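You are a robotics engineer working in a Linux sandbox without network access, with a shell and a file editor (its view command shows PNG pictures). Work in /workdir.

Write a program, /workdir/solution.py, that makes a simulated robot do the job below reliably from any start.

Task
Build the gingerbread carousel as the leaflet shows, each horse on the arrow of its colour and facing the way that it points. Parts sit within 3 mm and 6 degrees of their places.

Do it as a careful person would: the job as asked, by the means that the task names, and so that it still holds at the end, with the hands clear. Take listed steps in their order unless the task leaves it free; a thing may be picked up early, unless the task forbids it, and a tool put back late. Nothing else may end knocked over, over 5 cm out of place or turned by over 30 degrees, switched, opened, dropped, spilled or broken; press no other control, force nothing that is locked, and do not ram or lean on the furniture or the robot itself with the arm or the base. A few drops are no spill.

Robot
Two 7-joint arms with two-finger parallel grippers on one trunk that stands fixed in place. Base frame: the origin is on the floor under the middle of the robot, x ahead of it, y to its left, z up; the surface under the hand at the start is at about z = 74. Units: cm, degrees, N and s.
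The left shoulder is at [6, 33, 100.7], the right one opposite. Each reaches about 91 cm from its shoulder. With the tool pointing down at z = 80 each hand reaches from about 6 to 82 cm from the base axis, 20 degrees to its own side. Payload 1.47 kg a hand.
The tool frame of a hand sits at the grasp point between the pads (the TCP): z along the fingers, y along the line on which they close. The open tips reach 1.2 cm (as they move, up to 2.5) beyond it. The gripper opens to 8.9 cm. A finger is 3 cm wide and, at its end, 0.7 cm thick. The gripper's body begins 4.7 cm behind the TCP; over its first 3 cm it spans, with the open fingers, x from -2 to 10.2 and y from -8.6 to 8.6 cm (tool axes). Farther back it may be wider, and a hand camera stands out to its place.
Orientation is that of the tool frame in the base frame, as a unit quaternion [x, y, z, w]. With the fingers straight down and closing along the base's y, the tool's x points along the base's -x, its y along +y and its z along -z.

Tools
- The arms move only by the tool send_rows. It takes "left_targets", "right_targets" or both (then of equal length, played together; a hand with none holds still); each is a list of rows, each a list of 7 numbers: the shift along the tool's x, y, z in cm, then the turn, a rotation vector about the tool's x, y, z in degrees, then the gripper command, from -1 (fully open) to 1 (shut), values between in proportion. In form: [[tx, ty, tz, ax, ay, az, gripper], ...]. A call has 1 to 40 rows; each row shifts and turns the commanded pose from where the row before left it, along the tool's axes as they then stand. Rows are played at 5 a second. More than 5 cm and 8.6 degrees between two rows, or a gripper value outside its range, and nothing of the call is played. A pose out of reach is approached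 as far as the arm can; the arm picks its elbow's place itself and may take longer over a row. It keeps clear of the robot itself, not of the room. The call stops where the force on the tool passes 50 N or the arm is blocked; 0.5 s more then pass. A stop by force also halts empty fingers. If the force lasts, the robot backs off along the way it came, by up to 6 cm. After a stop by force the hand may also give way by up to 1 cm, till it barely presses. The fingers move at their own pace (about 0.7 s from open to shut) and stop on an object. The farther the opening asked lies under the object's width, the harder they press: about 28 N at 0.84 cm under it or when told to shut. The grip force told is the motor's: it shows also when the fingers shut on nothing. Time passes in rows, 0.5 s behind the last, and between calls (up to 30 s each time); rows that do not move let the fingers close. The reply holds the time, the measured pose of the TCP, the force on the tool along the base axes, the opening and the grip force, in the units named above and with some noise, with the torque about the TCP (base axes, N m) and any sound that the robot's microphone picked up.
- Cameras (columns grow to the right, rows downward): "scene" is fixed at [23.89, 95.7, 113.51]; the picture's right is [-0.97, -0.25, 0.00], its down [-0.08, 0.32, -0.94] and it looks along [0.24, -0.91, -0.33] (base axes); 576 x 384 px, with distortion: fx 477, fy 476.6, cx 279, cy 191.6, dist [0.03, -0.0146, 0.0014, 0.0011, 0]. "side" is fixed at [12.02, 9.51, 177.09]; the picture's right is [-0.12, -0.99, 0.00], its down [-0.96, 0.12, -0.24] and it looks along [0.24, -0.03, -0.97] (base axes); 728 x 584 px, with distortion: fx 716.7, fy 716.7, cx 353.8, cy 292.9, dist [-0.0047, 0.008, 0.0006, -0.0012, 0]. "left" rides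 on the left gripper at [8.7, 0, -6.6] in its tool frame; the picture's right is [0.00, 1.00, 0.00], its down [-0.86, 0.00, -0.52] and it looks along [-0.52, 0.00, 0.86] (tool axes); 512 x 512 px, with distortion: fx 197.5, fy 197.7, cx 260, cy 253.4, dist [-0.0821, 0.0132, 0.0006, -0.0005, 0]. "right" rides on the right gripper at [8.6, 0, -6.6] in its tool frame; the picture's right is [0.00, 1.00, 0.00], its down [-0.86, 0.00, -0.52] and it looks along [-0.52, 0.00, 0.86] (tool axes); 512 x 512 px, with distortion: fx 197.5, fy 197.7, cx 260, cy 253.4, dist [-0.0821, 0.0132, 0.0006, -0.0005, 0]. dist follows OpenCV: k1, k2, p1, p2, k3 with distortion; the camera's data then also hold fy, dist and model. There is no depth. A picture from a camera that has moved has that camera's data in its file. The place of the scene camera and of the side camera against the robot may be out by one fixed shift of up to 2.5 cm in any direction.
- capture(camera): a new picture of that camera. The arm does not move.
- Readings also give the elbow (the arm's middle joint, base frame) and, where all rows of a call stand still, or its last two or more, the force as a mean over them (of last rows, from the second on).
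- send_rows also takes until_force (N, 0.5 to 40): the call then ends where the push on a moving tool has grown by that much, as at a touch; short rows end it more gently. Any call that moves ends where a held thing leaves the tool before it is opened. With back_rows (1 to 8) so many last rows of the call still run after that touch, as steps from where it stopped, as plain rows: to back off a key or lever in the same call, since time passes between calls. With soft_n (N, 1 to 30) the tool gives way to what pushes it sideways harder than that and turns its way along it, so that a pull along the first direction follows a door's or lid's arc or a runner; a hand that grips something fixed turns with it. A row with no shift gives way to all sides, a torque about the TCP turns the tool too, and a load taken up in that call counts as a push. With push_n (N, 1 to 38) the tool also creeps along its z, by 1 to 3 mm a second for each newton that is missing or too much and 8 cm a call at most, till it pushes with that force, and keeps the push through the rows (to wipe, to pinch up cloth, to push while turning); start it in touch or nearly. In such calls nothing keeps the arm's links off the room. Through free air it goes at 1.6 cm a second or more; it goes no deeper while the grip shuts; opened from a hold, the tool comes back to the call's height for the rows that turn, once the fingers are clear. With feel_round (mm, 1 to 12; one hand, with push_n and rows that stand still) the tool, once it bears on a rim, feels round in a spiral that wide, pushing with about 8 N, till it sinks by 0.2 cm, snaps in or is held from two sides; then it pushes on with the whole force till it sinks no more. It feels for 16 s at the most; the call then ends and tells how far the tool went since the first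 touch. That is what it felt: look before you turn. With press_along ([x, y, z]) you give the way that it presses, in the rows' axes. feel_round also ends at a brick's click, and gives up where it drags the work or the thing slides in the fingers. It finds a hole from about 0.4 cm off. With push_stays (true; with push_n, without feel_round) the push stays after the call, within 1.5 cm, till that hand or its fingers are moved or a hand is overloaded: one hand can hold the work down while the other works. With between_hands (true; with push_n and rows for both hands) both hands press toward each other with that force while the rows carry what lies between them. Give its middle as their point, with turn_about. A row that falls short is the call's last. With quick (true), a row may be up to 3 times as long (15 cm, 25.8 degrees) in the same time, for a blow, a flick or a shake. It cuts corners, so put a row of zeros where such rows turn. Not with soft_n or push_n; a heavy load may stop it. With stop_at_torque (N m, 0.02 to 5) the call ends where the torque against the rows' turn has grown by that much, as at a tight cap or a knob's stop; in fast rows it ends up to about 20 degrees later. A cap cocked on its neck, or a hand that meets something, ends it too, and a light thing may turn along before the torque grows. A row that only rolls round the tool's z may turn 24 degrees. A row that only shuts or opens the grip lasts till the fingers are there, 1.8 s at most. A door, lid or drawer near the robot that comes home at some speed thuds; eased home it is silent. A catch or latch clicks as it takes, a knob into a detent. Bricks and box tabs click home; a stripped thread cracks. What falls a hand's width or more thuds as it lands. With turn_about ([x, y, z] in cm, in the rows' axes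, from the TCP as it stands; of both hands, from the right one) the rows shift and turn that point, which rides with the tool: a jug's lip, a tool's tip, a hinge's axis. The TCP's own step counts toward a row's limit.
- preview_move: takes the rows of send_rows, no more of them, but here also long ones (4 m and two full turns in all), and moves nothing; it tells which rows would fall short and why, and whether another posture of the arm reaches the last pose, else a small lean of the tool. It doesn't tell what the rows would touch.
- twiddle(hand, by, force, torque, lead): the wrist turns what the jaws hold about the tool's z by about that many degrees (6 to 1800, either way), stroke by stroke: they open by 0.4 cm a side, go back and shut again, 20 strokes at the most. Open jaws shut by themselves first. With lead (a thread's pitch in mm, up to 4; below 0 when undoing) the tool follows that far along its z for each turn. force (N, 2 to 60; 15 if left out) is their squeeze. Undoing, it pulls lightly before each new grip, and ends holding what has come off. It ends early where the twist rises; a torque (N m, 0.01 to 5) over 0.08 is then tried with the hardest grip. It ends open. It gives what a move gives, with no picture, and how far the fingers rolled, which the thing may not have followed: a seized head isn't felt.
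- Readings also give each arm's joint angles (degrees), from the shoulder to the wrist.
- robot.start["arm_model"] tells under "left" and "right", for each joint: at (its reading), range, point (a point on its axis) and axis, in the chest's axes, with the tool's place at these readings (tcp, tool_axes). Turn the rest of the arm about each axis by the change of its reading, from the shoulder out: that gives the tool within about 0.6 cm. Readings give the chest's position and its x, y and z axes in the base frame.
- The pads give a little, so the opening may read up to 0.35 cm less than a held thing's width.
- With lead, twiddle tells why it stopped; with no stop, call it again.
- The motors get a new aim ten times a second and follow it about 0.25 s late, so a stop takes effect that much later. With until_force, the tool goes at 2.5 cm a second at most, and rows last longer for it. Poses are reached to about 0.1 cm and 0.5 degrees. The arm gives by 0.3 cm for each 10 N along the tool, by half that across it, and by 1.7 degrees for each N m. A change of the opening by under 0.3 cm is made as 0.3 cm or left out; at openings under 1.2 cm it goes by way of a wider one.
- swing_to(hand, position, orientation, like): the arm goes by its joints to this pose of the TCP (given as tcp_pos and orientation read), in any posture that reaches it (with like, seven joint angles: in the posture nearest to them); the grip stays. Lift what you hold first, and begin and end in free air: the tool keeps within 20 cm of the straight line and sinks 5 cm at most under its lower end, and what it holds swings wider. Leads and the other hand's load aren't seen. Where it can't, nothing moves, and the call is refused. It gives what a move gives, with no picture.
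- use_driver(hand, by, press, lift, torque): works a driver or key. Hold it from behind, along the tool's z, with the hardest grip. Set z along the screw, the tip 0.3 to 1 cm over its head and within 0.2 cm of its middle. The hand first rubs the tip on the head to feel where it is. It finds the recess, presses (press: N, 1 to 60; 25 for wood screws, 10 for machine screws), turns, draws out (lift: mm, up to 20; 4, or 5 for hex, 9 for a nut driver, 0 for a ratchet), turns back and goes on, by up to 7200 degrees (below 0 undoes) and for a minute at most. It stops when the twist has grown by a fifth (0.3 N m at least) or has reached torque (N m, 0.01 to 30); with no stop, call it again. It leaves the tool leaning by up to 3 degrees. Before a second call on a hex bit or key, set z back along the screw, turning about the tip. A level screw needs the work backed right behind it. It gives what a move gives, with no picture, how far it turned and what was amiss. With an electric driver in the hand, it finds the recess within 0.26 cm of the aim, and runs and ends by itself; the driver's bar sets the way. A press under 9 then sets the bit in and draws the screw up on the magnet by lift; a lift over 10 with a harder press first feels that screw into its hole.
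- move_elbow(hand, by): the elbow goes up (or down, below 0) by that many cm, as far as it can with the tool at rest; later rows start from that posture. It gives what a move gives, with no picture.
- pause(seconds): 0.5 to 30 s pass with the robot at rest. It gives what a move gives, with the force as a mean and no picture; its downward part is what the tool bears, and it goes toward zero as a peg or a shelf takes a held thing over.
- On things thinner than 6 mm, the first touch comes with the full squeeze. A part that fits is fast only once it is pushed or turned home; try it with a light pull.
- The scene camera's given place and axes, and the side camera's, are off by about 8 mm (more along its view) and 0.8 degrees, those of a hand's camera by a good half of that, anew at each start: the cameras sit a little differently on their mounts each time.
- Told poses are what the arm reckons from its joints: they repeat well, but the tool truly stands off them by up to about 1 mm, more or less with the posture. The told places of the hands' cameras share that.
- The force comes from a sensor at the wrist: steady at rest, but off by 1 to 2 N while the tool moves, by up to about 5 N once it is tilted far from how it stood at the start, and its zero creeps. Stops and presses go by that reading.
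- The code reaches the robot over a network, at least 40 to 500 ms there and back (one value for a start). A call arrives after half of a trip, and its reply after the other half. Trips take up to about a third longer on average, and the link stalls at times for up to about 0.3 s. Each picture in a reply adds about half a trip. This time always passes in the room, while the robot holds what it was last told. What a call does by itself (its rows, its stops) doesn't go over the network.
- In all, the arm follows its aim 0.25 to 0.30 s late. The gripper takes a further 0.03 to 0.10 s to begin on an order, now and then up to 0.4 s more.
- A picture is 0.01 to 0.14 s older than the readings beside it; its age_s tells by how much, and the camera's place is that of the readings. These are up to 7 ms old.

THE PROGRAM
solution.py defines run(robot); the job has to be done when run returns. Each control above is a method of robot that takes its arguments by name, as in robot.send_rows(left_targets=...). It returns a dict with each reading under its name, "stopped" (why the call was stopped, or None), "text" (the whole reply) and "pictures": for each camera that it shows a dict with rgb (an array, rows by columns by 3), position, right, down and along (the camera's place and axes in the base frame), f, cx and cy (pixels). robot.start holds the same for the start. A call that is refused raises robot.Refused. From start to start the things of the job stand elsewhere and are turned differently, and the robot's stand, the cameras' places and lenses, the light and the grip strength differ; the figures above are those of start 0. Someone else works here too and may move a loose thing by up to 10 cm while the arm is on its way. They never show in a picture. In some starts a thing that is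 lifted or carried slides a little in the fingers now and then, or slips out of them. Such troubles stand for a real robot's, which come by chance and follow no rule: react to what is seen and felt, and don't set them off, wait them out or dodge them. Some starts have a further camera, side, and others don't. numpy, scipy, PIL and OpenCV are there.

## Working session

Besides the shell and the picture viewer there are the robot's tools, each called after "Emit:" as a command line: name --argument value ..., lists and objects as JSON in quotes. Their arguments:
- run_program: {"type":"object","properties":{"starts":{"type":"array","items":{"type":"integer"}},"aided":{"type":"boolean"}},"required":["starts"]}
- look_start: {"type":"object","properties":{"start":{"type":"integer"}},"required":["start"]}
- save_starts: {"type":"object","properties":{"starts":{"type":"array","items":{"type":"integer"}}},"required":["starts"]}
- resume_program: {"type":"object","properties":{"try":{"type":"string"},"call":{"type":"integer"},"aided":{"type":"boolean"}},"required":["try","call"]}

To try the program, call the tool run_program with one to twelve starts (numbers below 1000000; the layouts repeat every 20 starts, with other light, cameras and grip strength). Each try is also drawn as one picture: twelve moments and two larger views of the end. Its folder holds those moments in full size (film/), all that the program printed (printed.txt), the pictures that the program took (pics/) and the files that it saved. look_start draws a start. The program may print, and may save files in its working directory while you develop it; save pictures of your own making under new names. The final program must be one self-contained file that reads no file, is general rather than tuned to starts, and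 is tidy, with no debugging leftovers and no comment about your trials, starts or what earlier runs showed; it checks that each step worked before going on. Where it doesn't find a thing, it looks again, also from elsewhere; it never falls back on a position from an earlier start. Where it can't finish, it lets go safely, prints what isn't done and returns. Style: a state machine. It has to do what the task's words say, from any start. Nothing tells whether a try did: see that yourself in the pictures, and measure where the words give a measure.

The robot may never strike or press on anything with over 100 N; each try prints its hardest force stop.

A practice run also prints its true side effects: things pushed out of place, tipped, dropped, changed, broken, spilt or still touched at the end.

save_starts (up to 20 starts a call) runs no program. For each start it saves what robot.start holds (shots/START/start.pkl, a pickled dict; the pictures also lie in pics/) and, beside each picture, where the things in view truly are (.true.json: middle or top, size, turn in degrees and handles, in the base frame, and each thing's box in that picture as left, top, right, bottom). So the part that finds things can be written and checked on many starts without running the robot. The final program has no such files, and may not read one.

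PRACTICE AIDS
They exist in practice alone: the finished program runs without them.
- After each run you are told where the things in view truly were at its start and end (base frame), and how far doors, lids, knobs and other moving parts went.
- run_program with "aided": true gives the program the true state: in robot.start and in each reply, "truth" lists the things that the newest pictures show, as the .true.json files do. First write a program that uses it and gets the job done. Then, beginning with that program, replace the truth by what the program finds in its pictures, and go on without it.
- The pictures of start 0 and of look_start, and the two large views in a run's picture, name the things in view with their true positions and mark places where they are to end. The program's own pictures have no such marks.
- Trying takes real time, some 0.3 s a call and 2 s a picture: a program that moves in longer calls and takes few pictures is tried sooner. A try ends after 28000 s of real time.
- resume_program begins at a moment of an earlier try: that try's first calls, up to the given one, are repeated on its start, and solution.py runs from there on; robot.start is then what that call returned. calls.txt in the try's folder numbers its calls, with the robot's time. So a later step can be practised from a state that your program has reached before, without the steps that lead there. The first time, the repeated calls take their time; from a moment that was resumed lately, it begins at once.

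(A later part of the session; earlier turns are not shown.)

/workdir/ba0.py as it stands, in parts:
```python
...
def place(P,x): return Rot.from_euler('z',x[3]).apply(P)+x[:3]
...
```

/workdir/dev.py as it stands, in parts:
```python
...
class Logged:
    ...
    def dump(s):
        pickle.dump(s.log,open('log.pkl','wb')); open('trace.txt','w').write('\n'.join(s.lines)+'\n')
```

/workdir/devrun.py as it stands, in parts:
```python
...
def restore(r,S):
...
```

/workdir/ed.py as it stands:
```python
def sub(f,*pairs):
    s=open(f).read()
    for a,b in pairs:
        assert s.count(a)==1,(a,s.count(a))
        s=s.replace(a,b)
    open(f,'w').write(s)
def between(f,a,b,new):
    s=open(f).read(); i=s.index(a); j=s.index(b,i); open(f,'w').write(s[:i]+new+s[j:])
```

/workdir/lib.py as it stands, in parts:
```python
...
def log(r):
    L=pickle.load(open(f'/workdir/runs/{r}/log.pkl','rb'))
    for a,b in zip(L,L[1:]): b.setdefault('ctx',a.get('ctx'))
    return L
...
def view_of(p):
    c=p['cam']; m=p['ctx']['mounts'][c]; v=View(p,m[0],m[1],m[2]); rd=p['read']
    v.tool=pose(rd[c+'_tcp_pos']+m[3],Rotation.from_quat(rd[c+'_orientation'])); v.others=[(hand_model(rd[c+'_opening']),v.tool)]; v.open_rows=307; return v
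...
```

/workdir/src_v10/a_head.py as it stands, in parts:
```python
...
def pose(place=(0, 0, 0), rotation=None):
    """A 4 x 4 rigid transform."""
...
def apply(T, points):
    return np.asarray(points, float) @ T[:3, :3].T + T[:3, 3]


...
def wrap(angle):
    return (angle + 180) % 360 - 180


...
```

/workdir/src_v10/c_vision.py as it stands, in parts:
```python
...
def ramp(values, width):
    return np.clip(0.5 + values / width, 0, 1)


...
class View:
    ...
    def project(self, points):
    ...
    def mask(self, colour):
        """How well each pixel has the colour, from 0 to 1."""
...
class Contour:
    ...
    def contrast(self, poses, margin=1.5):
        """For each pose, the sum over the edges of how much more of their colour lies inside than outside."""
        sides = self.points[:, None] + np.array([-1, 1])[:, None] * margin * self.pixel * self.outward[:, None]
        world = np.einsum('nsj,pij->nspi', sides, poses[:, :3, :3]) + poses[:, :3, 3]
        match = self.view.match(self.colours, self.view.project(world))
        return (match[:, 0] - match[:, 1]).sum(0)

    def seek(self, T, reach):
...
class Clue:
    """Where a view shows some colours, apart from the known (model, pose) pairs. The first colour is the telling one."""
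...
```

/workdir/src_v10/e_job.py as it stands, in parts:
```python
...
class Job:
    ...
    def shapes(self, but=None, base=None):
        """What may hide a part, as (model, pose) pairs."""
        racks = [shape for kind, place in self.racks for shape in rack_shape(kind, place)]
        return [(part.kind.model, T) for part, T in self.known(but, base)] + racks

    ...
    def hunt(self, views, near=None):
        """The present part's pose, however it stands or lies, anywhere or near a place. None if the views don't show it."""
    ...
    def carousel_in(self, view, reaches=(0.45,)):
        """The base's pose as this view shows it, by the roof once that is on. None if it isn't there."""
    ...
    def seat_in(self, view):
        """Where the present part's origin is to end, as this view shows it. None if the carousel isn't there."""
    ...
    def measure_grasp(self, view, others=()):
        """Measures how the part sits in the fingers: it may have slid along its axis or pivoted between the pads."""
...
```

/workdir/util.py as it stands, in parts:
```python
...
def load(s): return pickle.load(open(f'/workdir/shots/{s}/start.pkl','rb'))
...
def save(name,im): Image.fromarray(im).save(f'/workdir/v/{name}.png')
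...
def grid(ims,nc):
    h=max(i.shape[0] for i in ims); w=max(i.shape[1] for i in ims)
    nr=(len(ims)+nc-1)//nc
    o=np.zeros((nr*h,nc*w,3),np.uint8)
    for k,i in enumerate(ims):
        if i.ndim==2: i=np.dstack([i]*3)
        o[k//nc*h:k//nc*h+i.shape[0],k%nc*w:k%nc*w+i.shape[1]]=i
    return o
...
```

```bash
cd /workdir && cat tr.sh; sh tr.sh 033_start53 108 168 190 | cut -c1-190; tail -5 runs/033_start47/calls.txt; cat runs/033_start47/printed.txt | tail -5
```

```text
# sh tr.sh RUN FROM TO [width]
awk -v a=${2:-0} -v b=${3:-99999} '/^#/{n=substr($1,2)+0} n>=a&&n<=b' runs/$1/trace.txt | sed -e 's/send_rows //; s/  */ /g; s/until_force/uf/; s/\[\([a-z_]*\) [a-z ]*\]/\1/; s/stopped in row \([0-9]*\) ([a-z ]*): the force on the tool changed.\{0,16\}/STOP\1 /' | cut -c1-${4:-150}
#108 t265.3 carry left 10 {'uf': 3} [41.16, 17.77, 86.56] e(-0.01 -0.00 0.04) F[0.2, 0.0, -0.1] o0.88 g3.5 
== carry purple horse -> line_up n 108 cpu 0.0 
 fit horse sup 0.70 n 88 [-0.063 0.025 0.023 -0.13 2.529 0.926 -0.014] rel [-1.918 6.093 2.618] yaw -162.2 tilt 1.3
 fit horse sup 0.48 n 79 [-0.06 0.025 0.005 -0.063 5.635 0.853 -0.006] rel [-2.522 5.915 2.558] yaw -162.1 tilt 5.6
 fit horse sup 0.68 n 85 [-0.06 0.021 -0.046 -0.161 0.628 0.994 -0.007] rel [-1.987 6.072 2.586] yaw -162.3 tilt 0.4
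 fit base sup 0.97 n 674 [ 0.01 0.025 0.039 0.02 0.027 0.027 -0.011] rel [0.01 0.025 0.039] yaw 0.0 tilt 0.0
== line_up purple horse -> enter n 109 cpu 1.3 grasp [-0.057 0.032 5.579] tilt 0.4
#110 t268.7 enter left 7 {'uf': 2.5} [41.17, 17.84, 84.61] e(-0.04 0.00 0.09) m(-0.00 0.03 0.59) F[-0.2, 0.0, 0.0] o0.88 g3.5 
#111 t270.1 enter left 4 {'uf': 2.5} [41.22, 17.81, 84.33] e(-0.01 -0.03 0.11) m(0.03 -0.04 0.31) F[0.2, -0.1, -0.2] o0.88 g4.0 
#112 t272.9 enter left 15 {'uf': 2.5} [41.18, 17.82, 83.69] e(-0.05 -0.02 0.38) m(-0.01 -0.03 -0.33) F[0.2, 0.1, -0.1] o0.88 g3.0 STOP11 
#113 t274.2 enter left 7 {'uf': 2.5} [41.21, 17.82, 83.71] e(-0.02 -0.02 0.40) m(0.02 -0.03 -0.31) F[0.2, 0.2, 0.0] o0.88 g3.2 STOP3  
 fit horse sup 0.73 n 84 [-0.046 -0.008 0.042 0.02 4.188 0.23 0.003] rel [-1.96 6.071 -0.304] yaw -162.0 tilt 0.4
 fit horse sup 0.73 n 83 [-0.02 -0.005 -0.03 0.03 4.34 0.181 0.008] rel [-1.983 6.062 -0.334] yaw -162.0 tilt 0.5
 fit horse sup 0.73 n 86 [-0.002 -0.007 0.028 0.04 0.218 0.249 0.002] rel [-1.949 6.075 -0.291] yaw -162.1 tilt 0.4
== enter purple horse -> back_out n 114 cpu 1.4 miss [ 0.029 -0.012 -0.333] grasp [-0.042 0.022 5.607] tilt 0.6
#115 t277.3 back_out left 5 [41.26, 17.81, 85.25] e(0.05 -0.01 0.01) F[0.0, 0.3, 0.0] o0.88 g3.3 
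== back_out purple horse -> enter n 115 cpu 0.0 
#116 t278.3 enter left 2 [41.25, 18.04, 85.25] e(0.03 0.07 0.01) m(0.04 0.23 1.21) F[0.1, 0.1, 0.0] o0.88 g3.3 
#117 t279.7 enter left 4 {'uf': 2.5} [41.31, 18.02, 84.57] e(0.09 0.05 0.03) m(0.10 0.21 0.53) F[0.0, 0.0, -0.1] o0.88 g3.5 
#118 t281.1 enter left 4 {'uf': 2.5} [41.14, 17.98, 84.33] e(0.00 0.06 0.01) m(-0.07 0.17 0.29) F[0.2, 0.2, 0.1] o0.88 g3.1 
#119 t282.2 enter left 2 {'uf': 2.5} [41.23, 17.94, 84.34] e(0.04 0.04 0.01) m(0.02 0.13 0.30) F[0.1, 0.1, 0.1] o0.88 g3.6 
#120 t284.8 enter left 14 {'uf': 2.5} [41.25, 17.89, 83.74] e(0.06 -0.01 0.31) m(0.04 0.08 -0.30) F[0.2, -0.3, 0.4] o0.88 g3.1 STOP10 
#121 t286.6 enter left 6 {'uf': 2.5} [41.15, 17.92, 83.47] e(-0.04 0.02 0.04) m(-0.06 0.11 -0.57) F[0.5, -0.5, -0.1] o0.88 g3.9 
 fit horse sup 0.61 n 78 [-0.041 0.019 -0.001 -0.372 5.032 -0.128 -0.002] rel [-2.077 6.118 -0.527] yaw -162.1 tilt 0.6
 fit horse sup 0.61 n 73 [-0.044 0.019 -0.03 -0.355 5.012 -0.227 0.004] rel [-2.237 6.065 -0.596] yaw -162.0 tilt 1.6
 fit horse sup 0.60 n 78 [-0.012 0.015 0.008 -0.393 0.243 -0.003 -0. ] rel [-2.077 6.122 -0.537] yaw -162.2 tilt 0.5
== enter purple horse -> sink n 122 cpu 1.4 miss [-0.098 0.033 -0.579] grasp [-0.035 0.067 5.614] tilt 1.0
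#123 t290.9 sink left 11 {'uf': 2.5} [41.14, 17.88, 82.5] e(-0.05 -0.02 0.04) m(-0.11 -0.01 -1.55) F[1.1, -2.1, 0.7] o0.88 g4.0 
== sink purple horse -> release n 123 cpu 0.0 miss [-0.097 -0.005 -1.549]
#124 t292.0 release left 1 [41.13, 17.89, 82.49] e(-0.06 -0.01 0.03) F[0.1, 0.1, -0.1] o1.96 g0.1 
#125 t293.6 release left 5 [41.16, 17.9, 86.93] e(-0.03 0.00 0.03) F[0.0, -0.1, -0.1] o1.96 g0.1 
== release purple horse -> check n 125 cpu 0.0 
 fit base sup 0.96 n 619 [-0.003 0.002 0.047 0.045 0.03 -0.034 -0.011] rel [-0.003 0.002 0.047] yaw -0.0 tilt 0.1
 fit horse sup 0.73 n 105 [-0.009 0.004 -0.003 -0.279 0.119 -0.378 0.014] rel [-1.969 6.09 -1.551] yaw -162.4 tilt 0.3
== check purple horse -> choose n 126 cpu 1.1 
#127 t296.4 choose left 5 [41.21, 17.98, 95.89] e(0.02 0.08 -0.01) F[0.2, 0.1, 0.0] o1.96 g0.0 
#128 t299.0 choose swing_to left 0 [34.93, 53.73, 108.4] e(-6.26 35.83 12.50) F[0.2, 0.1, -0.1] o1.96 g0.0 
== choose purple horse -> approach n 128 cpu 0.1 pink horse right 0 91 lean 0
#129 t300.3 approach swing_to right 0 [39.37, -21.5, 95.88] e(4.44 8.81 -12.51) F[-0.1, 0.0, -0.1] o1.99 g0.2 
 fit horse sup 0.87 n 65 [-0.018 0.022 0. 0. 0. 0.494 0.011] rel [ 2.866 -33.232 -2.403] yaw -179.7 tilt 0.0
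#131 t303.3 approach right 9 [46.37, -21.47, 85.6] e(-0.01 0.02 0.02) F[-0.1, -0.2, 0.0] o1.99 g0.0 
 fit horse sup 0.75 n 107 [-0.015 0.008 -0.003 0. 0. -0.204 -0.012] rel [ 2.881 -33.239 -2.406] yaw -179.9 tilt 0.0
 fit horse sup 0.76 n 174 [-0.007 0.005 -0.029 0. 0. 0.01 -0.001] rel [ 2.873 -33.236 -2.433] yaw -179.7 tilt 0.0
== approach pink horse -> take n 132 cpu 1.6 
#133 t307.1 take right 10 {'uf': 4} [46.38, -21.52, 81.56] e(-0.00 -0.03 0.01) F[0.1, 0.0, -0.1] o1.99 g0.0 
#134 t308.1 take right 1 [46.37, -21.52, 81.56] e(-0.01 -0.03 0.01) F[-0.2, 0.0, -0.1] o1.01 g0.0 
#135 t309.4 take right 2 [46.37, -21.52, 81.55] e(-0.01 -0.03 -0.00) F[-0.1, 0.0, -0.2] o0.88 g0.7 
#136 t310.8 take right 2 [46.37, -21.52, 81.55] e(-0.01 -0.03 -0.00) F[-0.1, 0.1, -0.2] o0.88 g3.3 
== take pink horse -> carry n 136 cpu 0.0 grasp [0.037 0. 5.596] tilt 0.2
#137 t316.8 carry right 27 [36.82, 11.58, 90.75] e(0.03 -0.04 -0.04) F[-0.1, 0.1, -0.3] o0.88 g3.2 
#138 t319.4 carry right 10 {'uf': 3} [36.78, 11.59, 86.41] e(-0.01 -0.03 -0.07) F[-0.1, -0.1, -0.2] o0.88 g3.4 
== carry pink horse -> line_up n 138 cpu 0.0 
 fit horse sup 0.70 n 89 [-0.022 -0.027 0.014 0.15 7.082 0.267 -0.003] rel [-6.46 -0.113 2.41 ] yaw -90.6 tilt 0.3
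 fit horse sup 0.69 n 91 [-0.054 -0.03 0.097 0.17 -0.597 0.259 -0.008] rel [-6.462 -0.068 2.431] yaw -90.6 tilt 0.6
 fit horse sup 0.71 n 89 [-0.05 -0.029 -0.009 0.175 0.168 0.242 -0.009] rel [-6.462 -0.073 2.436] yaw -90.6 tilt 0.4
 fit base sup 0.95 n 644 [-0.034 0.01 0.001 0.019 -0.085 0.048 -0.015] rel [-0.034 0.01 0.001] yaw 0.0 tilt 0.1
== line_up pink horse -> enter n 139 cpu 1.4 grasp [ 0. -0.042 5.587] tilt 0.4
#140 t323.0 enter right 7 {'uf': 2.5} [36.82, 11.73, 84.37] e(0.04 0.03 -0.10) m(0.01 0.06 0.40) F[-0.1, -0.1, -0.3] o0.88 g3.0 
#141 t324.0 enter right 2 {'uf': 2.5} [36.76, 11.62, 84.29] e(0.00 -0.06 -0.07) m(-0.03 -0.09 0.32) F[0.0, 0.1, -0.4] o0.88 g2.4 
#142 t325.0 enter right 2 {'uf': 2.5} [36.82, 11.73, 84.28] e(0.04 -0.02 -0.06) m(0.03 0.02 0.31) F[0.0, 0.0, -0.4] o0.88 g4.1 
#143 t327.7 enter right 15 {'uf': 2.5} [36.79, 11.72, 83.67] e(0.01 -0.03 0.25) m(0.00 0.01 -0.30) F[-0.1, 0.0, -0.2] o0.88 g3.0 STOP10 
#144 t329.2 enter right 5 {'uf': 2.5} [36.78, 11.73, 83.65] e(0.00 -0.02 0.23) m(-0.01 0.02 -0.32) F[0.1, 0.0, -0.3] o0.88 g3.3 STOP5 
 fit horse sup 0.71 n 85 [-0.076 0.002 0.064 -0.122 -0.352 0.709 -0.002] rel [-6.392 -0.08 -0.388] yaw -90.7 tilt 0.5
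 fit horse sup 0.75 n 72 [-0.038 0.003 0.016 -0.048 3.632 0.627 -0.003] rel [-6.398 0.059 -0.338] yaw -90.7 tilt 0.5
 fit horse sup 0.71 n 81 [-0.04 0.004 0.032 -0.121 -0.267 0.636 -0.009] rel [-6.39 -0.037 -0.355] yaw -90.7 tilt 0.4
== enter pink horse -> back_out n 145 cpu 1.6 miss [ 0.008 -0.038 -0.347] grasp [-0.06 -0.03 5.619] tilt 0.1
#146 t332.4 back_out right 5 [36.76, 11.72, 85.24] e(-0.02 -0.01 0.04) F[0.0, 0.1, -0.7] o0.88 g3.7 
== back_out pink horse -> enter n 146 cpu 0.0 
#147 t333.5 enter right 2 [36.79, 11.96, 85.22] e(0.01 0.09 0.02) m(0.02 0.19 1.22) F[0.0, -0.1, -0.4] o0.88 g3.1 
#148 t334.9 enter right 4 {'uf': 2.5} [36.78, 11.93, 84.55] e(-0.00 0.06 0.05) m(0.01 0.16 0.55) F[0.1, 0.0, -0.3] o0.88 g3.4 
#149 t336.4 enter right 4 {'uf': 2.5} [36.74, 11.88, 84.35] e(-0.04 0.02 0.11) m(-0.03 0.11 0.35) F[0.0, 0.0, -0.3] o0.88 g3.1 
#150 t339.1 enter right 15 {'uf': 2.5} [36.76, 11.83, 83.77] e(-0.02 -0.03 0.48) m(-0.01 0.06 -0.23) F[0.2, -0.1, -0.3] o0.88 g3.0 STOP11 
#151 t340.5 enter right 8 {'uf': 2.5} [36.76, 11.83, 83.71] e(-0.02 -0.03 0.42) m(-0.01 0.06 -0.29) F[0.0, -0.4, 0.2] o0.88 g2.8 STOP4 
 fit horse sup 0.69 n 89 [-0.054 0.024 0.084 -0.152 3.146 -0.509 -0.001] rel [-6.377 0.044 -0.278] yaw -89.7 tilt 0.5
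 fit horse sup 0.72 n 87 [-0.019 0.026 0.011 -0.126 4.304 -0.55 0.005] rel [-6.375 0.018 -0.308] yaw -89.6 tilt 0.4
 fit horse sup 0.70 n 88 [-0.052 0.021 -0.004 -0.15 -0.282 -0.414 0.001] rel [-6.382 0.06 -0.292] yaw -89.8 tilt 0.2
== enter pink horse -> back_out n 152 cpu 1.6 miss [ 0.015 0.06 -0.283] grasp [-0.134 0.003 5.614] tilt 0.2
#153 t343.6 back_out right 4 [36.8, 11.81, 85.19] e(0.04 -0.02 -0.00) F[0.2, -0.2, -0.4] o0.88 g3.3 
== back_out pink horse -> enter n 153 cpu 0.0 
#154 t344.6 enter right 2 [36.64, 11.8, 85.14] e(0.02 0.02 -0.05) m(-0.11 0.03 1.15) F[0.1, -0.1, -0.4] o0.88 g2.9 
#155 t346.1 enter right 4 {'uf': 2.5} [36.66, 11.81, 84.5] e(0.04 0.03 0.01) m(-0.11 0.00 0.51) F[0.0, 0.1, -0.3] o0.88 g3.4 
#156 t347.3 enter right 3 {'uf': 2.5} [36.66, 11.83, 84.3] e(0.06 0.05 0.01) m(-0.11 0.02 0.31) F[0.2, 0.0, 0.0] o0.88 g3.4 
#157 t350.4 enter right 14 {'uf': 2.5} [36.67, 11.81, 83.63] e(0.07 0.03 0.25) m(-0.10 0.00 -0.36) F[0.4, 0.0, -0.4] o0.88 g3.7 STOP12 
#158 t352.1 enter right 5 {'uf': 2.5} [36.59, 11.79, 83.54] e(-0.01 0.01 0.16) m(-0.18 -0.02 -0.45) F[1.2, 0.0, -0.7] o0.88 g3.8 STOP5 
 fit horse sup 0.65 n 83 [ 0.012 0.04 -0.011 -0.492 0.799 -0.827 -0.002] rel [-6.444 0.096 -0.451] yaw -89.2 tilt 1.3
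 fit horse sup 0.64 n 82 [-0.018 0.05 -0.007 -0.383 3.727 -0.98 -0.008] rel [-6.437 0.019 -0.453] yaw -89.1 tilt 0.9
 fit horse sup 0.65 n 82 [ 0.002 0.048 0.001 -0.426 0.127 -0.935 -0.005] rel [-6.439 0.035 -0.462] yaw -89.1 tilt 1.0
== enter pink horse -> back_out n 159 cpu 1.5 miss [-0.042 0.034 -0.454] grasp [-0.122 0.086 5.615] tilt 0.5
#160 t355.4 back_out right 5 [36.61, 11.78, 85.18] e(0.02 -0.01 -0.01) F[0.0, -0.1, -0.2] o0.88 g2.9 
== back_out pink horse -> enter n 160 cpu 0.0 
#161 t356.5 enter right 2 [36.75, 11.59, 85.17] e(0.03 -0.05 -0.02) m(0.12 -0.17 1.18) F[0.0, 0.2, -0.4] o0.88 g3.8 
#162 t357.9 enter right 4 {'uf': 2.5} [36.76, 11.63, 84.51] e(0.04 -0.01 0.02) m(0.05 -0.15 0.52) F[0.1, 0.1, -0.1] o0.88 g3.2 
#163 t359.1 enter right 3 {'uf': 2.5} [36.71, 11.62, 84.26] e(0.03 -0.03 -0.02) m(0.00 -0.16 0.27) F[0.2, 0.0, -0.1] o0.88 g2.9 
#164 t362.4 enter right 14 {'uf': 2.5} [36.68, 11.67, 83.46] e(-0.00 0.02 0.05) m(-0.03 -0.11 -0.53) F[0.8, 0.3, -0.6] o0.88 g3.8 STOP14 
 fit horse sup 0.72 n 81 [-0.015 -0.005 0.003 -0.312 2.426 -1.063 0.016] rel [-6.393 -0.101 -0.547] yaw -89.1 tilt 0.8
 fit horse sup 0.70 n 82 [-0.032 -0.006 -0.021 -0.297 4.317 -1.036 0.011] rel [-6.394 -0.074 -0.521] yaw -89.1 tilt 0.7
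 fit horse sup 0.73 n 81 [-0.021 -0.006 -0.003 -0.311 0.237 -1.003 0.014] rel [-6.396 -0.105 -0.54 ] yaw -89.1 tilt 0.7
== enter pink horse -> sink n 165 cpu 1.5 miss [ 0.002 -0.105 -0.532] grasp [-0.123 0.106 5.613] tilt 0.9
#166 t367.0 sink right 12 {'uf': 2.5} [36.7, 11.67, 82.61] e(0.02 0.00 0.17) m(0.02 -0.11 -1.38) F[0.2, 0.0, -0.1] o0.88 g3.2 
== sink pink horse -> release n 166 cpu 0.0 miss [ 0.015 -0.113 -1.382]
#167 t368.1 release right 1 [36.71, 11.67, 82.61] e(0.03 0.00 0.17) F[0.2, 0.0, 0.0] o2.03 g0.1 
#168 t369.7 release right 5 [36.73, 11.73, 87.18] e(0.05 0.06 0.19) F[0.0, 0.1, -0.3] o2.03 g0.0 
== release pink horse -> check n 168 cpu 0.0 
 fit base sup 0.94 n 558 [ 0.01 0.001 -0.012 -0. -0.114 -0.041 -0.013] rel [ 0.01 0.001 -0.012] yaw -0.0 tilt 0.1
 fit horse sup 0.66 n 106 [ 0.029 -0.023 -0.027 0.047 0.319 -0.464 -0.008] rel [-6.41 -0.024 -1.652] yaw -90.5 tilt 0.4
== check pink horse -> choose n 169 cpu 1.0 
== choose pink horse -> approach n 169 cpu 0.0 blue horse right 0 -17 lean 0
353 899.0 s send_rows
354 900.4 s send_rows
355 901.8 s send_rows
356 907.6 s send_rows
357 907.6 s capture
The yellow horse has left the fingers.
Stopped: the yellow horse could not be taken to its seat
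Stopped: something broke
```

```bash
cd /workdir && ls runs/033_start47/pics | tail -8; tail -32 runs/033_start47/calls.txt | tr '\n' ';'; ls runs/033_start47/film
```

```text
387_right.json
387_right.png
391_left.json
391_left.png
393_left.json
393_left.png
399_left.json
399_left.png
326 848.8 s send_rows;327 851.1 s swing_to;328 851.1 s capture;329 854.0 s send_rows;330 854.0 s capture;331 857.3 s send_rows;332 858.3 s send_rows;333 859.5 s send_rows;334 865.5 s send_rows;335 868.1 s send_rows;336 868.2 s capture;337 871.4 s send_rows;338 872.6 s send_rows;339 873.5 s send_rows;340 876.9 s send_rows;341 877.0 s capture;342 881.5 s send_rows;343 882.5 s send_rows;344 884.1 s send_rows;345 884.2 s capture;346 886.9 s send_rows;347 889.1 s swing_to;348 890.9 s swing_to;349 891.0 s capture;350 893.5 s send_rows;351 893.5 s capture;352 898.0 s send_rows;353 899.0 s send_rows;354 900.4 s send_rows;355 901.8 s send_rows;356 907.6 s send_rows;357 907.6 s capture;00_0s.png
01_34s.png
02_60s.png
03_88s.png
04_145s.png
05_231s.png
06_275s.png
07_347s.png
08_441s.png
09_585s.png
10_738s.png
11_908s.png
```

View /workdir/runs/033_start47/film.png

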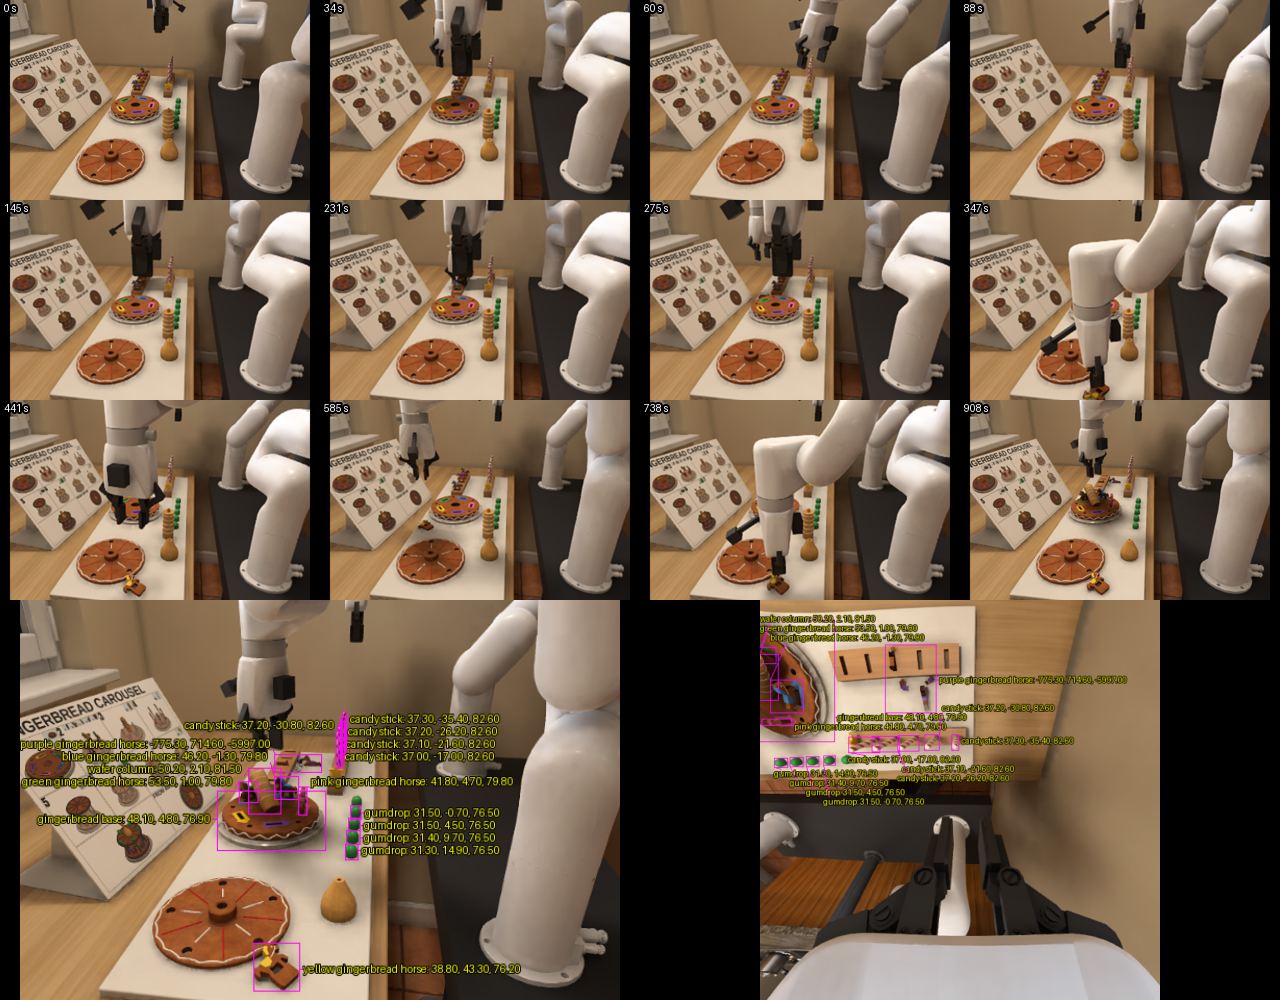

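```bash
cd /workdir && cat > t.py <<'E'
from lib import *
import copy,tracemalloc
exec(open('devrun.py').read())
class R: 
    start=pickle.load(open('shots/4/start.pkl','rb')); Refused=Exception
def job_at(p):
    r=R(); r.start=dict(R.start); job=restore(r,copy.deepcopy(p['ctx']['before'])); job.arm.readings.update(p['read']); return job
E
cat > t2.py <<'E'
from t import *
L=log('032_start40')
for name in ('column','roof','stick','cone'):
    p=[p for p in L if p['tag']=='line_up '+name][0]; job=job_at(p); v=view_of(p)
    tracemalloc.start(); t=time.time(); job.seat_in(v); a=tracemalloc.get_traced_memory()[1]/1e6; tracemalloc.reset_peak()
    job.carousel_in(v,(11,)); b=tracemalloc.get_traced_memory()[1]/1e6; tracemalloc.reset_peak(); t1=time.time()
    v=view_of(p); v.rgb[:]=np.random.rand(*v.rgb.shape)*20+100
    s=job.measure_grasp(v); print(name,a,b,tracemalloc.get_traced_memory()[1]/1e6,s,t1-t,time.time()-t1); tracemalloc.stop()
E
python t2.py; free -m
```

```text
column 14.02642 570.591767 232.487707 0.098198996105047 8.152060270309448 8.712043523788452
roof 13.317152 276.529481 877.896732 0.09877253593282496 4.906230688095093 23.841449975967407
stick 13.536929 371.837337 122.070458 0.11311030001253695 6.092738389968872 4.612353086471558
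cone 11.599101 1324.805073 129.011904 0.09968364738418671 26.751689434051514 7.825702905654907
               total        used        free      shared  buff/cache   available
Mem:            3984         349        3491          13         368        3635
Swap:              0           0           0
```

```bash
cd /workdir && python - <<'E'
from ed import *
sub('src/c_vision.py',("""        world = np.einsum('nsj,pij->nspi', sides, poses[:, :3, :3]) + poses[:, :3, 3]
        match = self.view.match(self.colours, self.view.project(world))
        return (match[:, 0] - match[:, 1]).sum(0)
""","""        scores = []
        for batch in np.array_split(poses, len(poses) // 50 + 1):
            world = np.moveaxis(sides.reshape(-1, 3) @ batch[:, :3, :3].swapaxes(1, 2) + batch[:, None, :3, 3], 0, 1)
            match = self.view.match(self.colours, self.view.project(world).reshape(len(sides), 2, len(batch), 2))
            scores.append((match[:, 0] - match[:, 1]).sum(0))
        return np.concatenate(scores)
"""))
E
python t2.py
cat > t2.py <<'E'
from t import *
ims=[]
for r,n in (('033_start44',None),('033_start51',None),('033_start42',None)):
    L=[p for p in log(r) if p['tag']=='search stick'][:3]; V=[view_of(p) for p in L]
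    ims+=[v.rgb.clip(0,255).astype(np.uint8)[:320] for v in V]+[(255*v.mask('striped')).astype(np.uint8)[:320] for v in V]
save('a',grid(ims[:12],3))
E
python t2.py
```

```text
column 14.026833 12.759797 15.767158 0.09478002694936899 7.342178821563721 9.348042011260986
roof 13.317716 10.751586 19.583122 0.10998962117702782 4.167094945907593 17.813467979431152
stick 13.536937 11.39201 15.738537 0.10537674362595018 6.930824041366577 7.064712285995483
cone 11.600481 13.670908 11.546861 0.11650776863098145 18.260343551635742 3.2561960220336914
```

View /workdir/v/a.png

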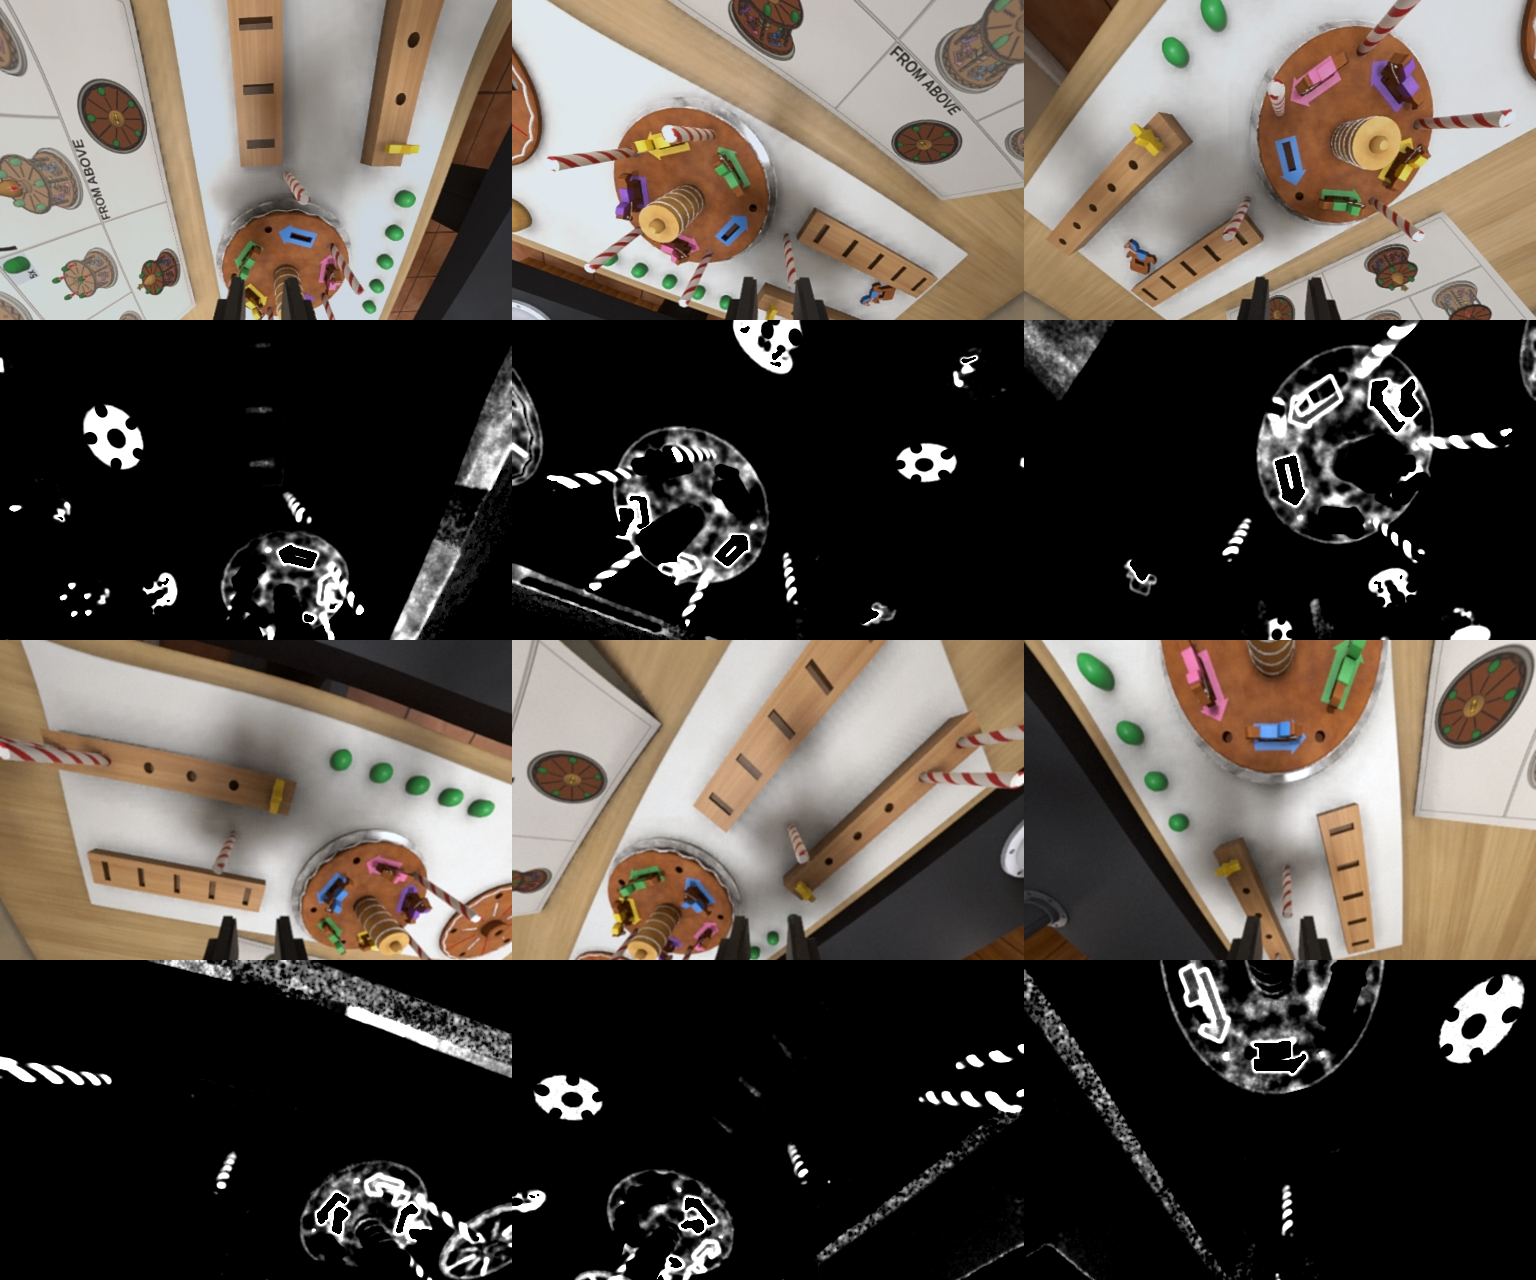

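```bash
cd /workdir && cat >> t.py <<'E'
import lib
def groups(r,name):
    """runs of pictures taken by one search/inspect state"""
    out=[]
    for p in log(r):
        if p['tag'] in('search '+name,'inspect '+name):
            k=(p['tag'],p['ctx']['before']['n'])
            if not out or out[-1][0]!=k: out.append((k,[]))
            out[-1][1].append(p)
    return out
E
cat > t2.py <<'E'
from t import *
cases={}
for s in (42,43,44,45,46,48,49,50,51,52,53):
    for k,ps in groups(f'033_start{s}','stick'):
        print(s,k,len(ps),ps[0]['ctx']['before']['parts'][ps[0]['ctx']['before']['part']]['last'])
        cases[s,k[1]]=[{a:b for a,b in p.items() if a!='fits'} for p in ps[:7]]
pickle.dump(cases,open('sticks.pkl','wb'))
E
python t2.py; ls -la sticks.pkl
```

```text
42 ('search stick', 272) 11 [40.922 -1.38  86.48 ]
42 ('inspect stick', 296) 3 [40.922 -1.38  86.48 ]
42 ('search stick', 308) 7 [47.038 19.053 79.343]
42 ('inspect stick', 324) 3 [47.038 19.053 79.343]
42 ('search stick', 336) 15 [43.553 17.225 77.396]
43 ('search stick', 218) 3 [33.952  0.659 91.132]
43 ('inspect stick', 224) 3 [33.952  0.659 91.132]
43 ('search stick', 254) 15 [38.531 -2.642 75.386]
44 ('search stick', 371) 7 [57.021 -7.094 84.21 ]
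44 ('inspect stick', 386) 3 [57.021 -7.094 84.21 ]
44 ('search stick', 397) 15 [47.947  4.338 78.233]
45 ('search stick', 325) 3 [ 37.568 -11.887  86.461]
45 ('inspect stick', 331) 3 [ 37.568 -11.887  86.461]
45 ('search stick', 349) 7 [ 36.727 -15.734  87.612]
45 ('inspect stick', 365) 3 [ 36.727 -15.734  87.612]
45 ('search stick', 399) 7 [42.15  14.984 76.884]
45 ('inspect stick', 415) 3 [42.15  14.984 76.884]
45 ('search stick', 446) 3 [42.148 14.988 76.884]
45 ('inspect stick', 453) 3 [42.148 14.988 76.884]
45 ('inspect stick', 480) 3 [36.758 22.531 76.011]
45 ('inspect stick', 508) 3 [54.066 22.473 76.026]
45 ('inspect stick', 536) 3 [36.615 44.548 76.101]
45 ('inspect stick', 564) 3 [54.066 22.591 76.03 ]
46 ('search stick', 224) 7 [50.327 16.6   80.667]
46 ('inspect stick', 239) 3 [50.327 16.6   80.667]
46 ('search stick', 250) 3 [ 39.375 -20.785  90.553]
46 ('inspect stick', 256) 3 [ 39.375 -20.785  90.553]
46 ('inspect stick', 284) 3 [31.569 -7.088 87.034]
46 ('search stick', 297) 15 [31.559 -6.987 81.235]
48 ('search stick', 254) 7 [ 34.842 -23.597  87.262]
48 ('inspect stick', 269) 3 [ 34.842 -23.597  87.262]
48 ('inspect stick', 299) 3 [31.254 -6.903 87.272]
48 ('search stick', 311) 11 [31.236 -6.964 81.473]
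48 ('inspect stick', 336) 3 [31.236 -6.964 81.473]
48 ('search stick', 347) 15 [37.037  6.383 80.307]
49 ('search stick', 448) 3 [ 31.277 -38.512  84.671]
49 ('inspect stick', 454) 3 [ 31.277 -38.512  84.671]
49 ('search stick', 465) 7 [19.54  -2.209 78.783]
49 ('inspect stick', 481) 3 [19.54  -2.209 78.783]
50 ('search stick', 470) 3 [ 36.785 -27.603  86.405]
50 ('inspect stick', 476) 3 [ 36.785 -27.603  86.405]
50 ('inspect stick', 503) 3 [41.001 18.93  76.041]
50 ('search stick', 564) 3 [ 42.135 -18.514  87.618]
50 ('inspect stick', 570) 3 [ 42.135 -18.514  87.618]
50 ('search stick', 581) 15 [25.244  5.806 76.278]
51 ('search stick', 250) 7 [37.874 -2.825 87.576]
51 ('inspect stick', 265) 3 [37.874 -2.825 87.576]
51 ('search stick', 277) 15 [43.404 21.223 77.964]
52 ('search stick', 228) 3 [42.598 13.275 92.448]
52 ('inspect stick', 234) 3 [42.598 13.275 92.448]
52 ('search stick', 245) 7 [39.15   3.236 77.917]
52 ('inspect stick', 261) 3 [39.15   3.236 77.917]
53 ('search stick', 337) 15 [46.358  5.048 87.7  ]
-rw-r--r-- 1 agent agent 186070879 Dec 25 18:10 sticks.pkl
```

```bash
cd /workdir && cat > t2.py <<'E'
from t import *
C=pickle.load(open('sticks.pkl','rb'))
rt=recognise_tumbled; tp=tumbled_poses
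def rec(clues,kind,place,floor,others):
    t=time.time(); f=rt(clues,kind,place,floor,others); print('   at',place.round(1),f'sup {f.support:.2f} met {f.met:.0f} mid',apply(f.pose,(0,0,kind.height/2)).round(1),'axis',f.pose[:3,2].round(2),f'{time.time()-t:.1f}s'); return f
def tps(*a):
    P=tp(*a); print('     tumbled',apply(P[0],(0,0,5.8)).round(1),P[0][:3,2].round(2)); return P
lib.recognise_tumbled=rec; lib.tumbled_poses=tps
for k in [(42,272),(43,218),(43,224),(44,371),(46,284),(51,250),(52,228),(53,337),(50,564),(49,448)]:
    ps=C[k][:3]; job=job_at(ps[0]); V=[view_of(p) for p in ps]; print(k); job.hunt(V)
E
python t2.py
```

```text
(42, 272)
     tumbled [43.6 11.2 80.6] [0.34 0.84 0.41]
   at [42.7 11.2 81.9] sup 0.15 met 39 mid [44.4 12.  82.2] axis [-0.24 -0.96  0.16] 8.2s
     tumbled [45.9 16.6 81.7] [ 0.62  0.41 -0.67]
   at [48.2 18.2 81.3] sup 0.44 met 20 mid [45.7 16.7 81.6] axis [ 0.63  0.44 -0.64] 5.0s
     tumbled [43.2 13.5 78.1] [ 0.15  0.98 -0.08]
   at [42.7 16.2 77.7] sup 0.17 met 22 mid [43.1 14.  79.3] axis [0.57 0.42 0.7 ] 7.1s
     tumbled [46.1 14.6 86.3] [-0.12  0.51 -0.85]
   at [46.2 14.2 86.7] sup 0.16 met 35 mid [45.2 12.4 84.8] axis [ 0.02 -0.87  0.5 ] 7.6s
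     tumbled [36.   4.5 76.1] [ 0.75 -0.66  0.03]
   at [38.2  4.7 76.5] sup 0.31 met 77 mid [39.6  6.5 75.2] axis [-0.07  0.97 -0.22] 7.3s
(43, 218)
     tumbled [38.6 17.6 79.7] [-0.33 -0.93 -0.14]
   at [36.2 16.3 79.4] sup 0.84 met 16 mid [37.3 17.9 76.6] axis [ 0.1   0.94 -0.32] 7.2s
     tumbled [46.  40.  76.8] [-0.92 -0.36  0.12]
   at [46.8 39.8 75.8] sup 0.33 met 29 mid [46.7 40.2 77.7] axis [-0.62  0.74 -0.25] 5.3s
     tumbled [ 31.4 -22.8  84.3] [ 0.22 -0.98 -0.04]
   at [ 31.4 -21.6  84.2] sup 0.45 met 15 mid [ 31.2 -22.9  84.2] axis [ 0.23 -0.97 -0.05] 5.2s
     tumbled [42.7 -1.1 75.6] [-0.99 -0.01  0.17]
   at [44.  -1.2 77.6] sup 0.53 met 101 mid [43.1 -1.1 76.3] axis [-1.   -0.02  0.08] 7.5s
     tumbled [40.2 16.7 85.3] [-0.02 -0.77  0.63]
   at [39.7 15.8 87.2] sup 0.27 met 56 mid [40.  14.9 87. ] axis [ 0.96  0.14 -0.22] 5.2s
(43, 224)
     tumbled [36.4 -1.6 77. ] [-0.99 -0.03 -0.12]
   at [35.5 -1.7 77.6] sup 0.42 met 155 mid [36.2 -1.4 77.3] axis [-1.   -0.03  0.01] 8.2s
     tumbled [41.8 11.9 79.4] [-0.94  0.29  0.19]
   at [42.6 11.8 78.8] sup 0.21 met 24 mid [42.1 12.8 79.3] axis [ 0.09 -0.91 -0.41] 7.1s
     tumbled [40.1  7.5 81.8] [ 0.57 -0.72  0.39]
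   at [40.6  7.8 81.8] sup 0.18 met 93 mid [40.4  8.4 80.8] axis [ 0.71 -0.71 -0.02] 8.2s
(44, 371)
     tumbled [49.1  1.1 78.4] [-0.05 -1.    0.  ]
   at [47.3  0.8 80. ] sup 0.24 met 51 mid [49.   0.7 78.4] axis [ 0.02 -1.    0.01] 8.0s
     tumbled [36.   2.9 83.2] [-0.83  0.28 -0.47]
   at [37.7  5.2 83.6] sup 0.31 met 47 mid [37.3  4.7 85.1] axis [0.7  0.41 0.59] 4.8s
     tumbled [54.2 -0.4 88.9] [ 0.57 -0.14  0.81]
   at [55.3 -0.2 89.6] sup 0.15 met 59 mid [56.1 -0.6 88.4] axis [-0.87  0.14 -0.48] 7.3s
     tumbled [49.3  2.2 80.9] [-0.27 -0.94 -0.21]
   at [49.2  5.3 80.6] sup 0.26 met 39 mid [49.5  6.  80.6] axis [ 0.24  0.91 -0.35] 7.3s
     tumbled [50.8  0.5 84.6] [ 0.57 -0.19  0.8 ]
   at [51.8 -0.2 86. ] sup 0.18 met 70 mid [51.5  0.1 85.9] axis [0.19 0.73 0.66] 7.3s
(46, 284)
     tumbled [43.2  8.9 78.4] [-0.17 -0.98 -0.  ]
   at [41.4  7.  78.9] sup 0.40 met 19 mid [43.3  8.7 78.4] axis [-0.21 -0.98 -0.01] 5.2s
(51, 250)
     tumbled [38.3 15.2 78.7] [-0.32 -0.95  0.01]
   at [36.8 13.7 79.5] sup 0.26 met 52 mid [38.1 13.4 78.5] axis [-0.01  1.   -0.02] 7.7s
     tumbled [38.2 10.1 86.6] [-0.27  0.68  0.68]
   at [38.3 10.7 87.9] sup 0.30 met 59 mid [38.6 10.5 89.4] axis [ 0.13 -0.63  0.77] 8.7s
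     tumbled [37.9 16.3 82.1] [ 0.13  0.57 -0.81]
   at [37.8 17.2 79.5] sup 0.38 met 18 mid [37.7 18.4 79.6] axis [ 0.11 -0.53  0.84] 6.0s
     tumbled [38.3 16.1 83.5] [-0.28 -0.69  0.67]
   at [40.3 14.2 84.3] sup 0.25 met 35 mid [40.4 14.4 82.1] axis [ 0.14 -0.99  0.02] 5.8s
     tumbled [41.  18.9 81.1] [-0.52 -0.62  0.59]
   at [40.3 19.7 80.1] sup 0.41 met 17 mid [38.3 19.6 81.1] axis [-0.02  0.82 -0.57] 6.1s
(52, 228)
     tumbled [38.   7.7 81.9] [0.17 0.8  0.58]
   at [37.9  7.4 82.4] sup 0.29 met 73 mid [37.6  7.8 81.4] axis [-0.09 -0.82 -0.56] 8.1s
     tumbled [40.2  3.5 78.5] [ 0.83 -0.39  0.4 ]
   at [37.   2.9 78.2] sup 0.44 met 28 mid [39.2  3.2 77.9] axis [-0.74  0.15 -0.65] 7.3s
     tumbled [34.8 37.  75.7] [-0.97 -0.23 -0.1 ]
   at [35.4 36.9 77.6] sup 0.48 met 22 mid [37.  35.6 77.9] axis [-0.47  0.65 -0.6 ] 5.7s
     tumbled [45.3 40.4 76.1] [-0.92 -0.4   0.01]
   at [47.3 40.5 76.4] sup 0.20 met 20 mid [44.7 38.6 77.4] axis [0.95 0.32 0.02] 5.0s
     tumbled [50.4 11.7 75.9] [-0.98 -0.17  0.02]
   at [47.9 13.  78.2] sup 0.96 met 23 mid [47.9 11.9 76.5] axis [-0.62  0.72 -0.31] 6.4s
(53, 337)
     tumbled [38.6 10.6 80.6] [-0.29 -0.9  -0.32]
   at [37.2 11.2 80.1] sup 0.22 met 46 mid [37.8  9.2 81.2] axis [0.28 0.7  0.65] 6.7s
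     tumbled [38.3 15.1 77.9] [-0.75 -0.52 -0.42]
   at [37.7 15.7 77.7] sup 0.26 met 21 mid [37.9 15.2 78.4] axis [ 0.17  0.96 -0.21] 6.2s
     tumbled [40.7  5.9 76.8] [-0.9   0.29 -0.32]
   at [36.8  6.2 77.7] sup 0.73 met 22 mid [40.8  5.8 76.7] axis [-0.91  0.28 -0.31] 6.9s
     tumbled [51.9  9.4 82.1] [-0.14  0.65 -0.75]
   at [51.7 12.3 82.5] sup 0.19 met 53 mid [53.4 11.8 80.5] axis [-0.63  0.74 -0.21] 8.1s
     tumbled [39.7 12.3 87. ] [ 0.03  0.61 -0.79]
   at [40.2 11.7 87.9] sup 0.18 met 59 mid [40.6 11.7 87.1] axis [0.14 0.6  0.78] 8.3s
(50, 564)
     tumbled [43.1  2.1 79.7] [0.09 0.97 0.24]
   at [40.9  1.9 79.5] sup 0.19 met 39 mid [43.3  2.2 80.2] axis [-0.11 -0.94 -0.32] 7.7s
     tumbled [42.1  5.7 80. ] [ 0.02  0.89 -0.45]
   at [42.4  7.  78.9] sup 0.35 met 15 mid [41.8  8.  79.2] axis [ 0.2   0.96 -0.18] 8.0s
     tumbled [42.5  2.6 77.5] [0.02 1.   0.01]
   at [40.9 -1.6 77.7] sup 0.64 met 9 mid [45.1 -1.3 76.8] axis [-0.87  0.4  -0.28] 7.2s
     tumbled [25.1  6.1 76.9] [-0.33 -0.88 -0.34]
   at [24.9  2.8 76.5] sup 0.44 met 62 mid [25.2  5.8 76.3] axis [-0.06 -1.   -0.06] 3.4s
     tumbled [ 24.7 -22.9  79. ] [-0.51 -0.23 -0.83]
   at [ 25.1 -23.7  77.1] sup 0.28 met 28 mid [ 24.3 -23.2  78.2] axis [-0.56 -0.26 -0.79] 6.8s
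(49, 448)
     tumbled [18.3 -2.5 76.2] [ 0.19 -0.94  0.28]
   at [19.3 -0.3 75.9] sup 0.47 met 40 mid [19.5 -2.2 78.8] axis [0.01 1.   0.02] 4.9s
     tumbled [18.8 -5.3 76.9] [ 0.13 -0.92  0.36]
   at [19.9 -3.3 77.7] sup 0.45 met 40 mid [19.6 -4.1 78.9] axis [ 0. -1. -0.] 5.6s
     tumbled [19.2 -7.9 77.3] [-0.11  0.93 -0.36]
   at [18.9 -6.3 76.5] sup 0.43 met 43 mid [18.1 -6.2 77. ] axis [ 0. -1.  0.] 5.2s
     tumbled [ 19.7 -13.2  79.5] [-0.09  0.94 -0.34]
   at [ 19.4 -12.3  78.3] sup 0.47 met 53 mid [ 19.6 -12.6  78.9] axis [ 0.   -1.    0.01] 5.6s
     tumbled [ 20.8 -27.9  83.7] [ 0.11 -0.89  0.44]
   at [ 21.  -31.3  84.3] sup 0.34 met 107 mid [ 20. -32.  84.] axis [-0.07  0.98 -0.21] 5.4s
```

```bash
cd /workdir && cat > t2.py <<'E'
from t import *
C=pickle.load(open('sticks.pkl','rb'))
ims=[]
for k in [(42,272),(53,337),(50,564)]:
    ps=C[k][:3]; job=job_at(ps[0]); V=[view_of(p) for p in ps]
    ims+=[v.rgb.clip(0,255).astype(np.uint8)[:320] for v in V]
    for v in V:
        hsv=cv2.cvtColor(cv2.GaussianBlur(v.rgb,(0,0),0.6)/255,cv2.COLOR_RGB2HSV); h,s,val=np.moveaxis(hsv,-1,0)
        m=ramp(11-abs(wrap(h-358)),6)*ramp(s-0.2,0.1)*ramp(val-0.15,0.08)
        c=Clue(v,['striped'],[(job.base_model,job.base)]+job.shapes(but=job.part))
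        ims.append((255*np.dstack([m,m*c.clear,0.5*(1-c.clear)])).astype(np.uint8)[:320])
save('a',grid(ims,3))
E
python t2.py
```

```text
(no output)
```

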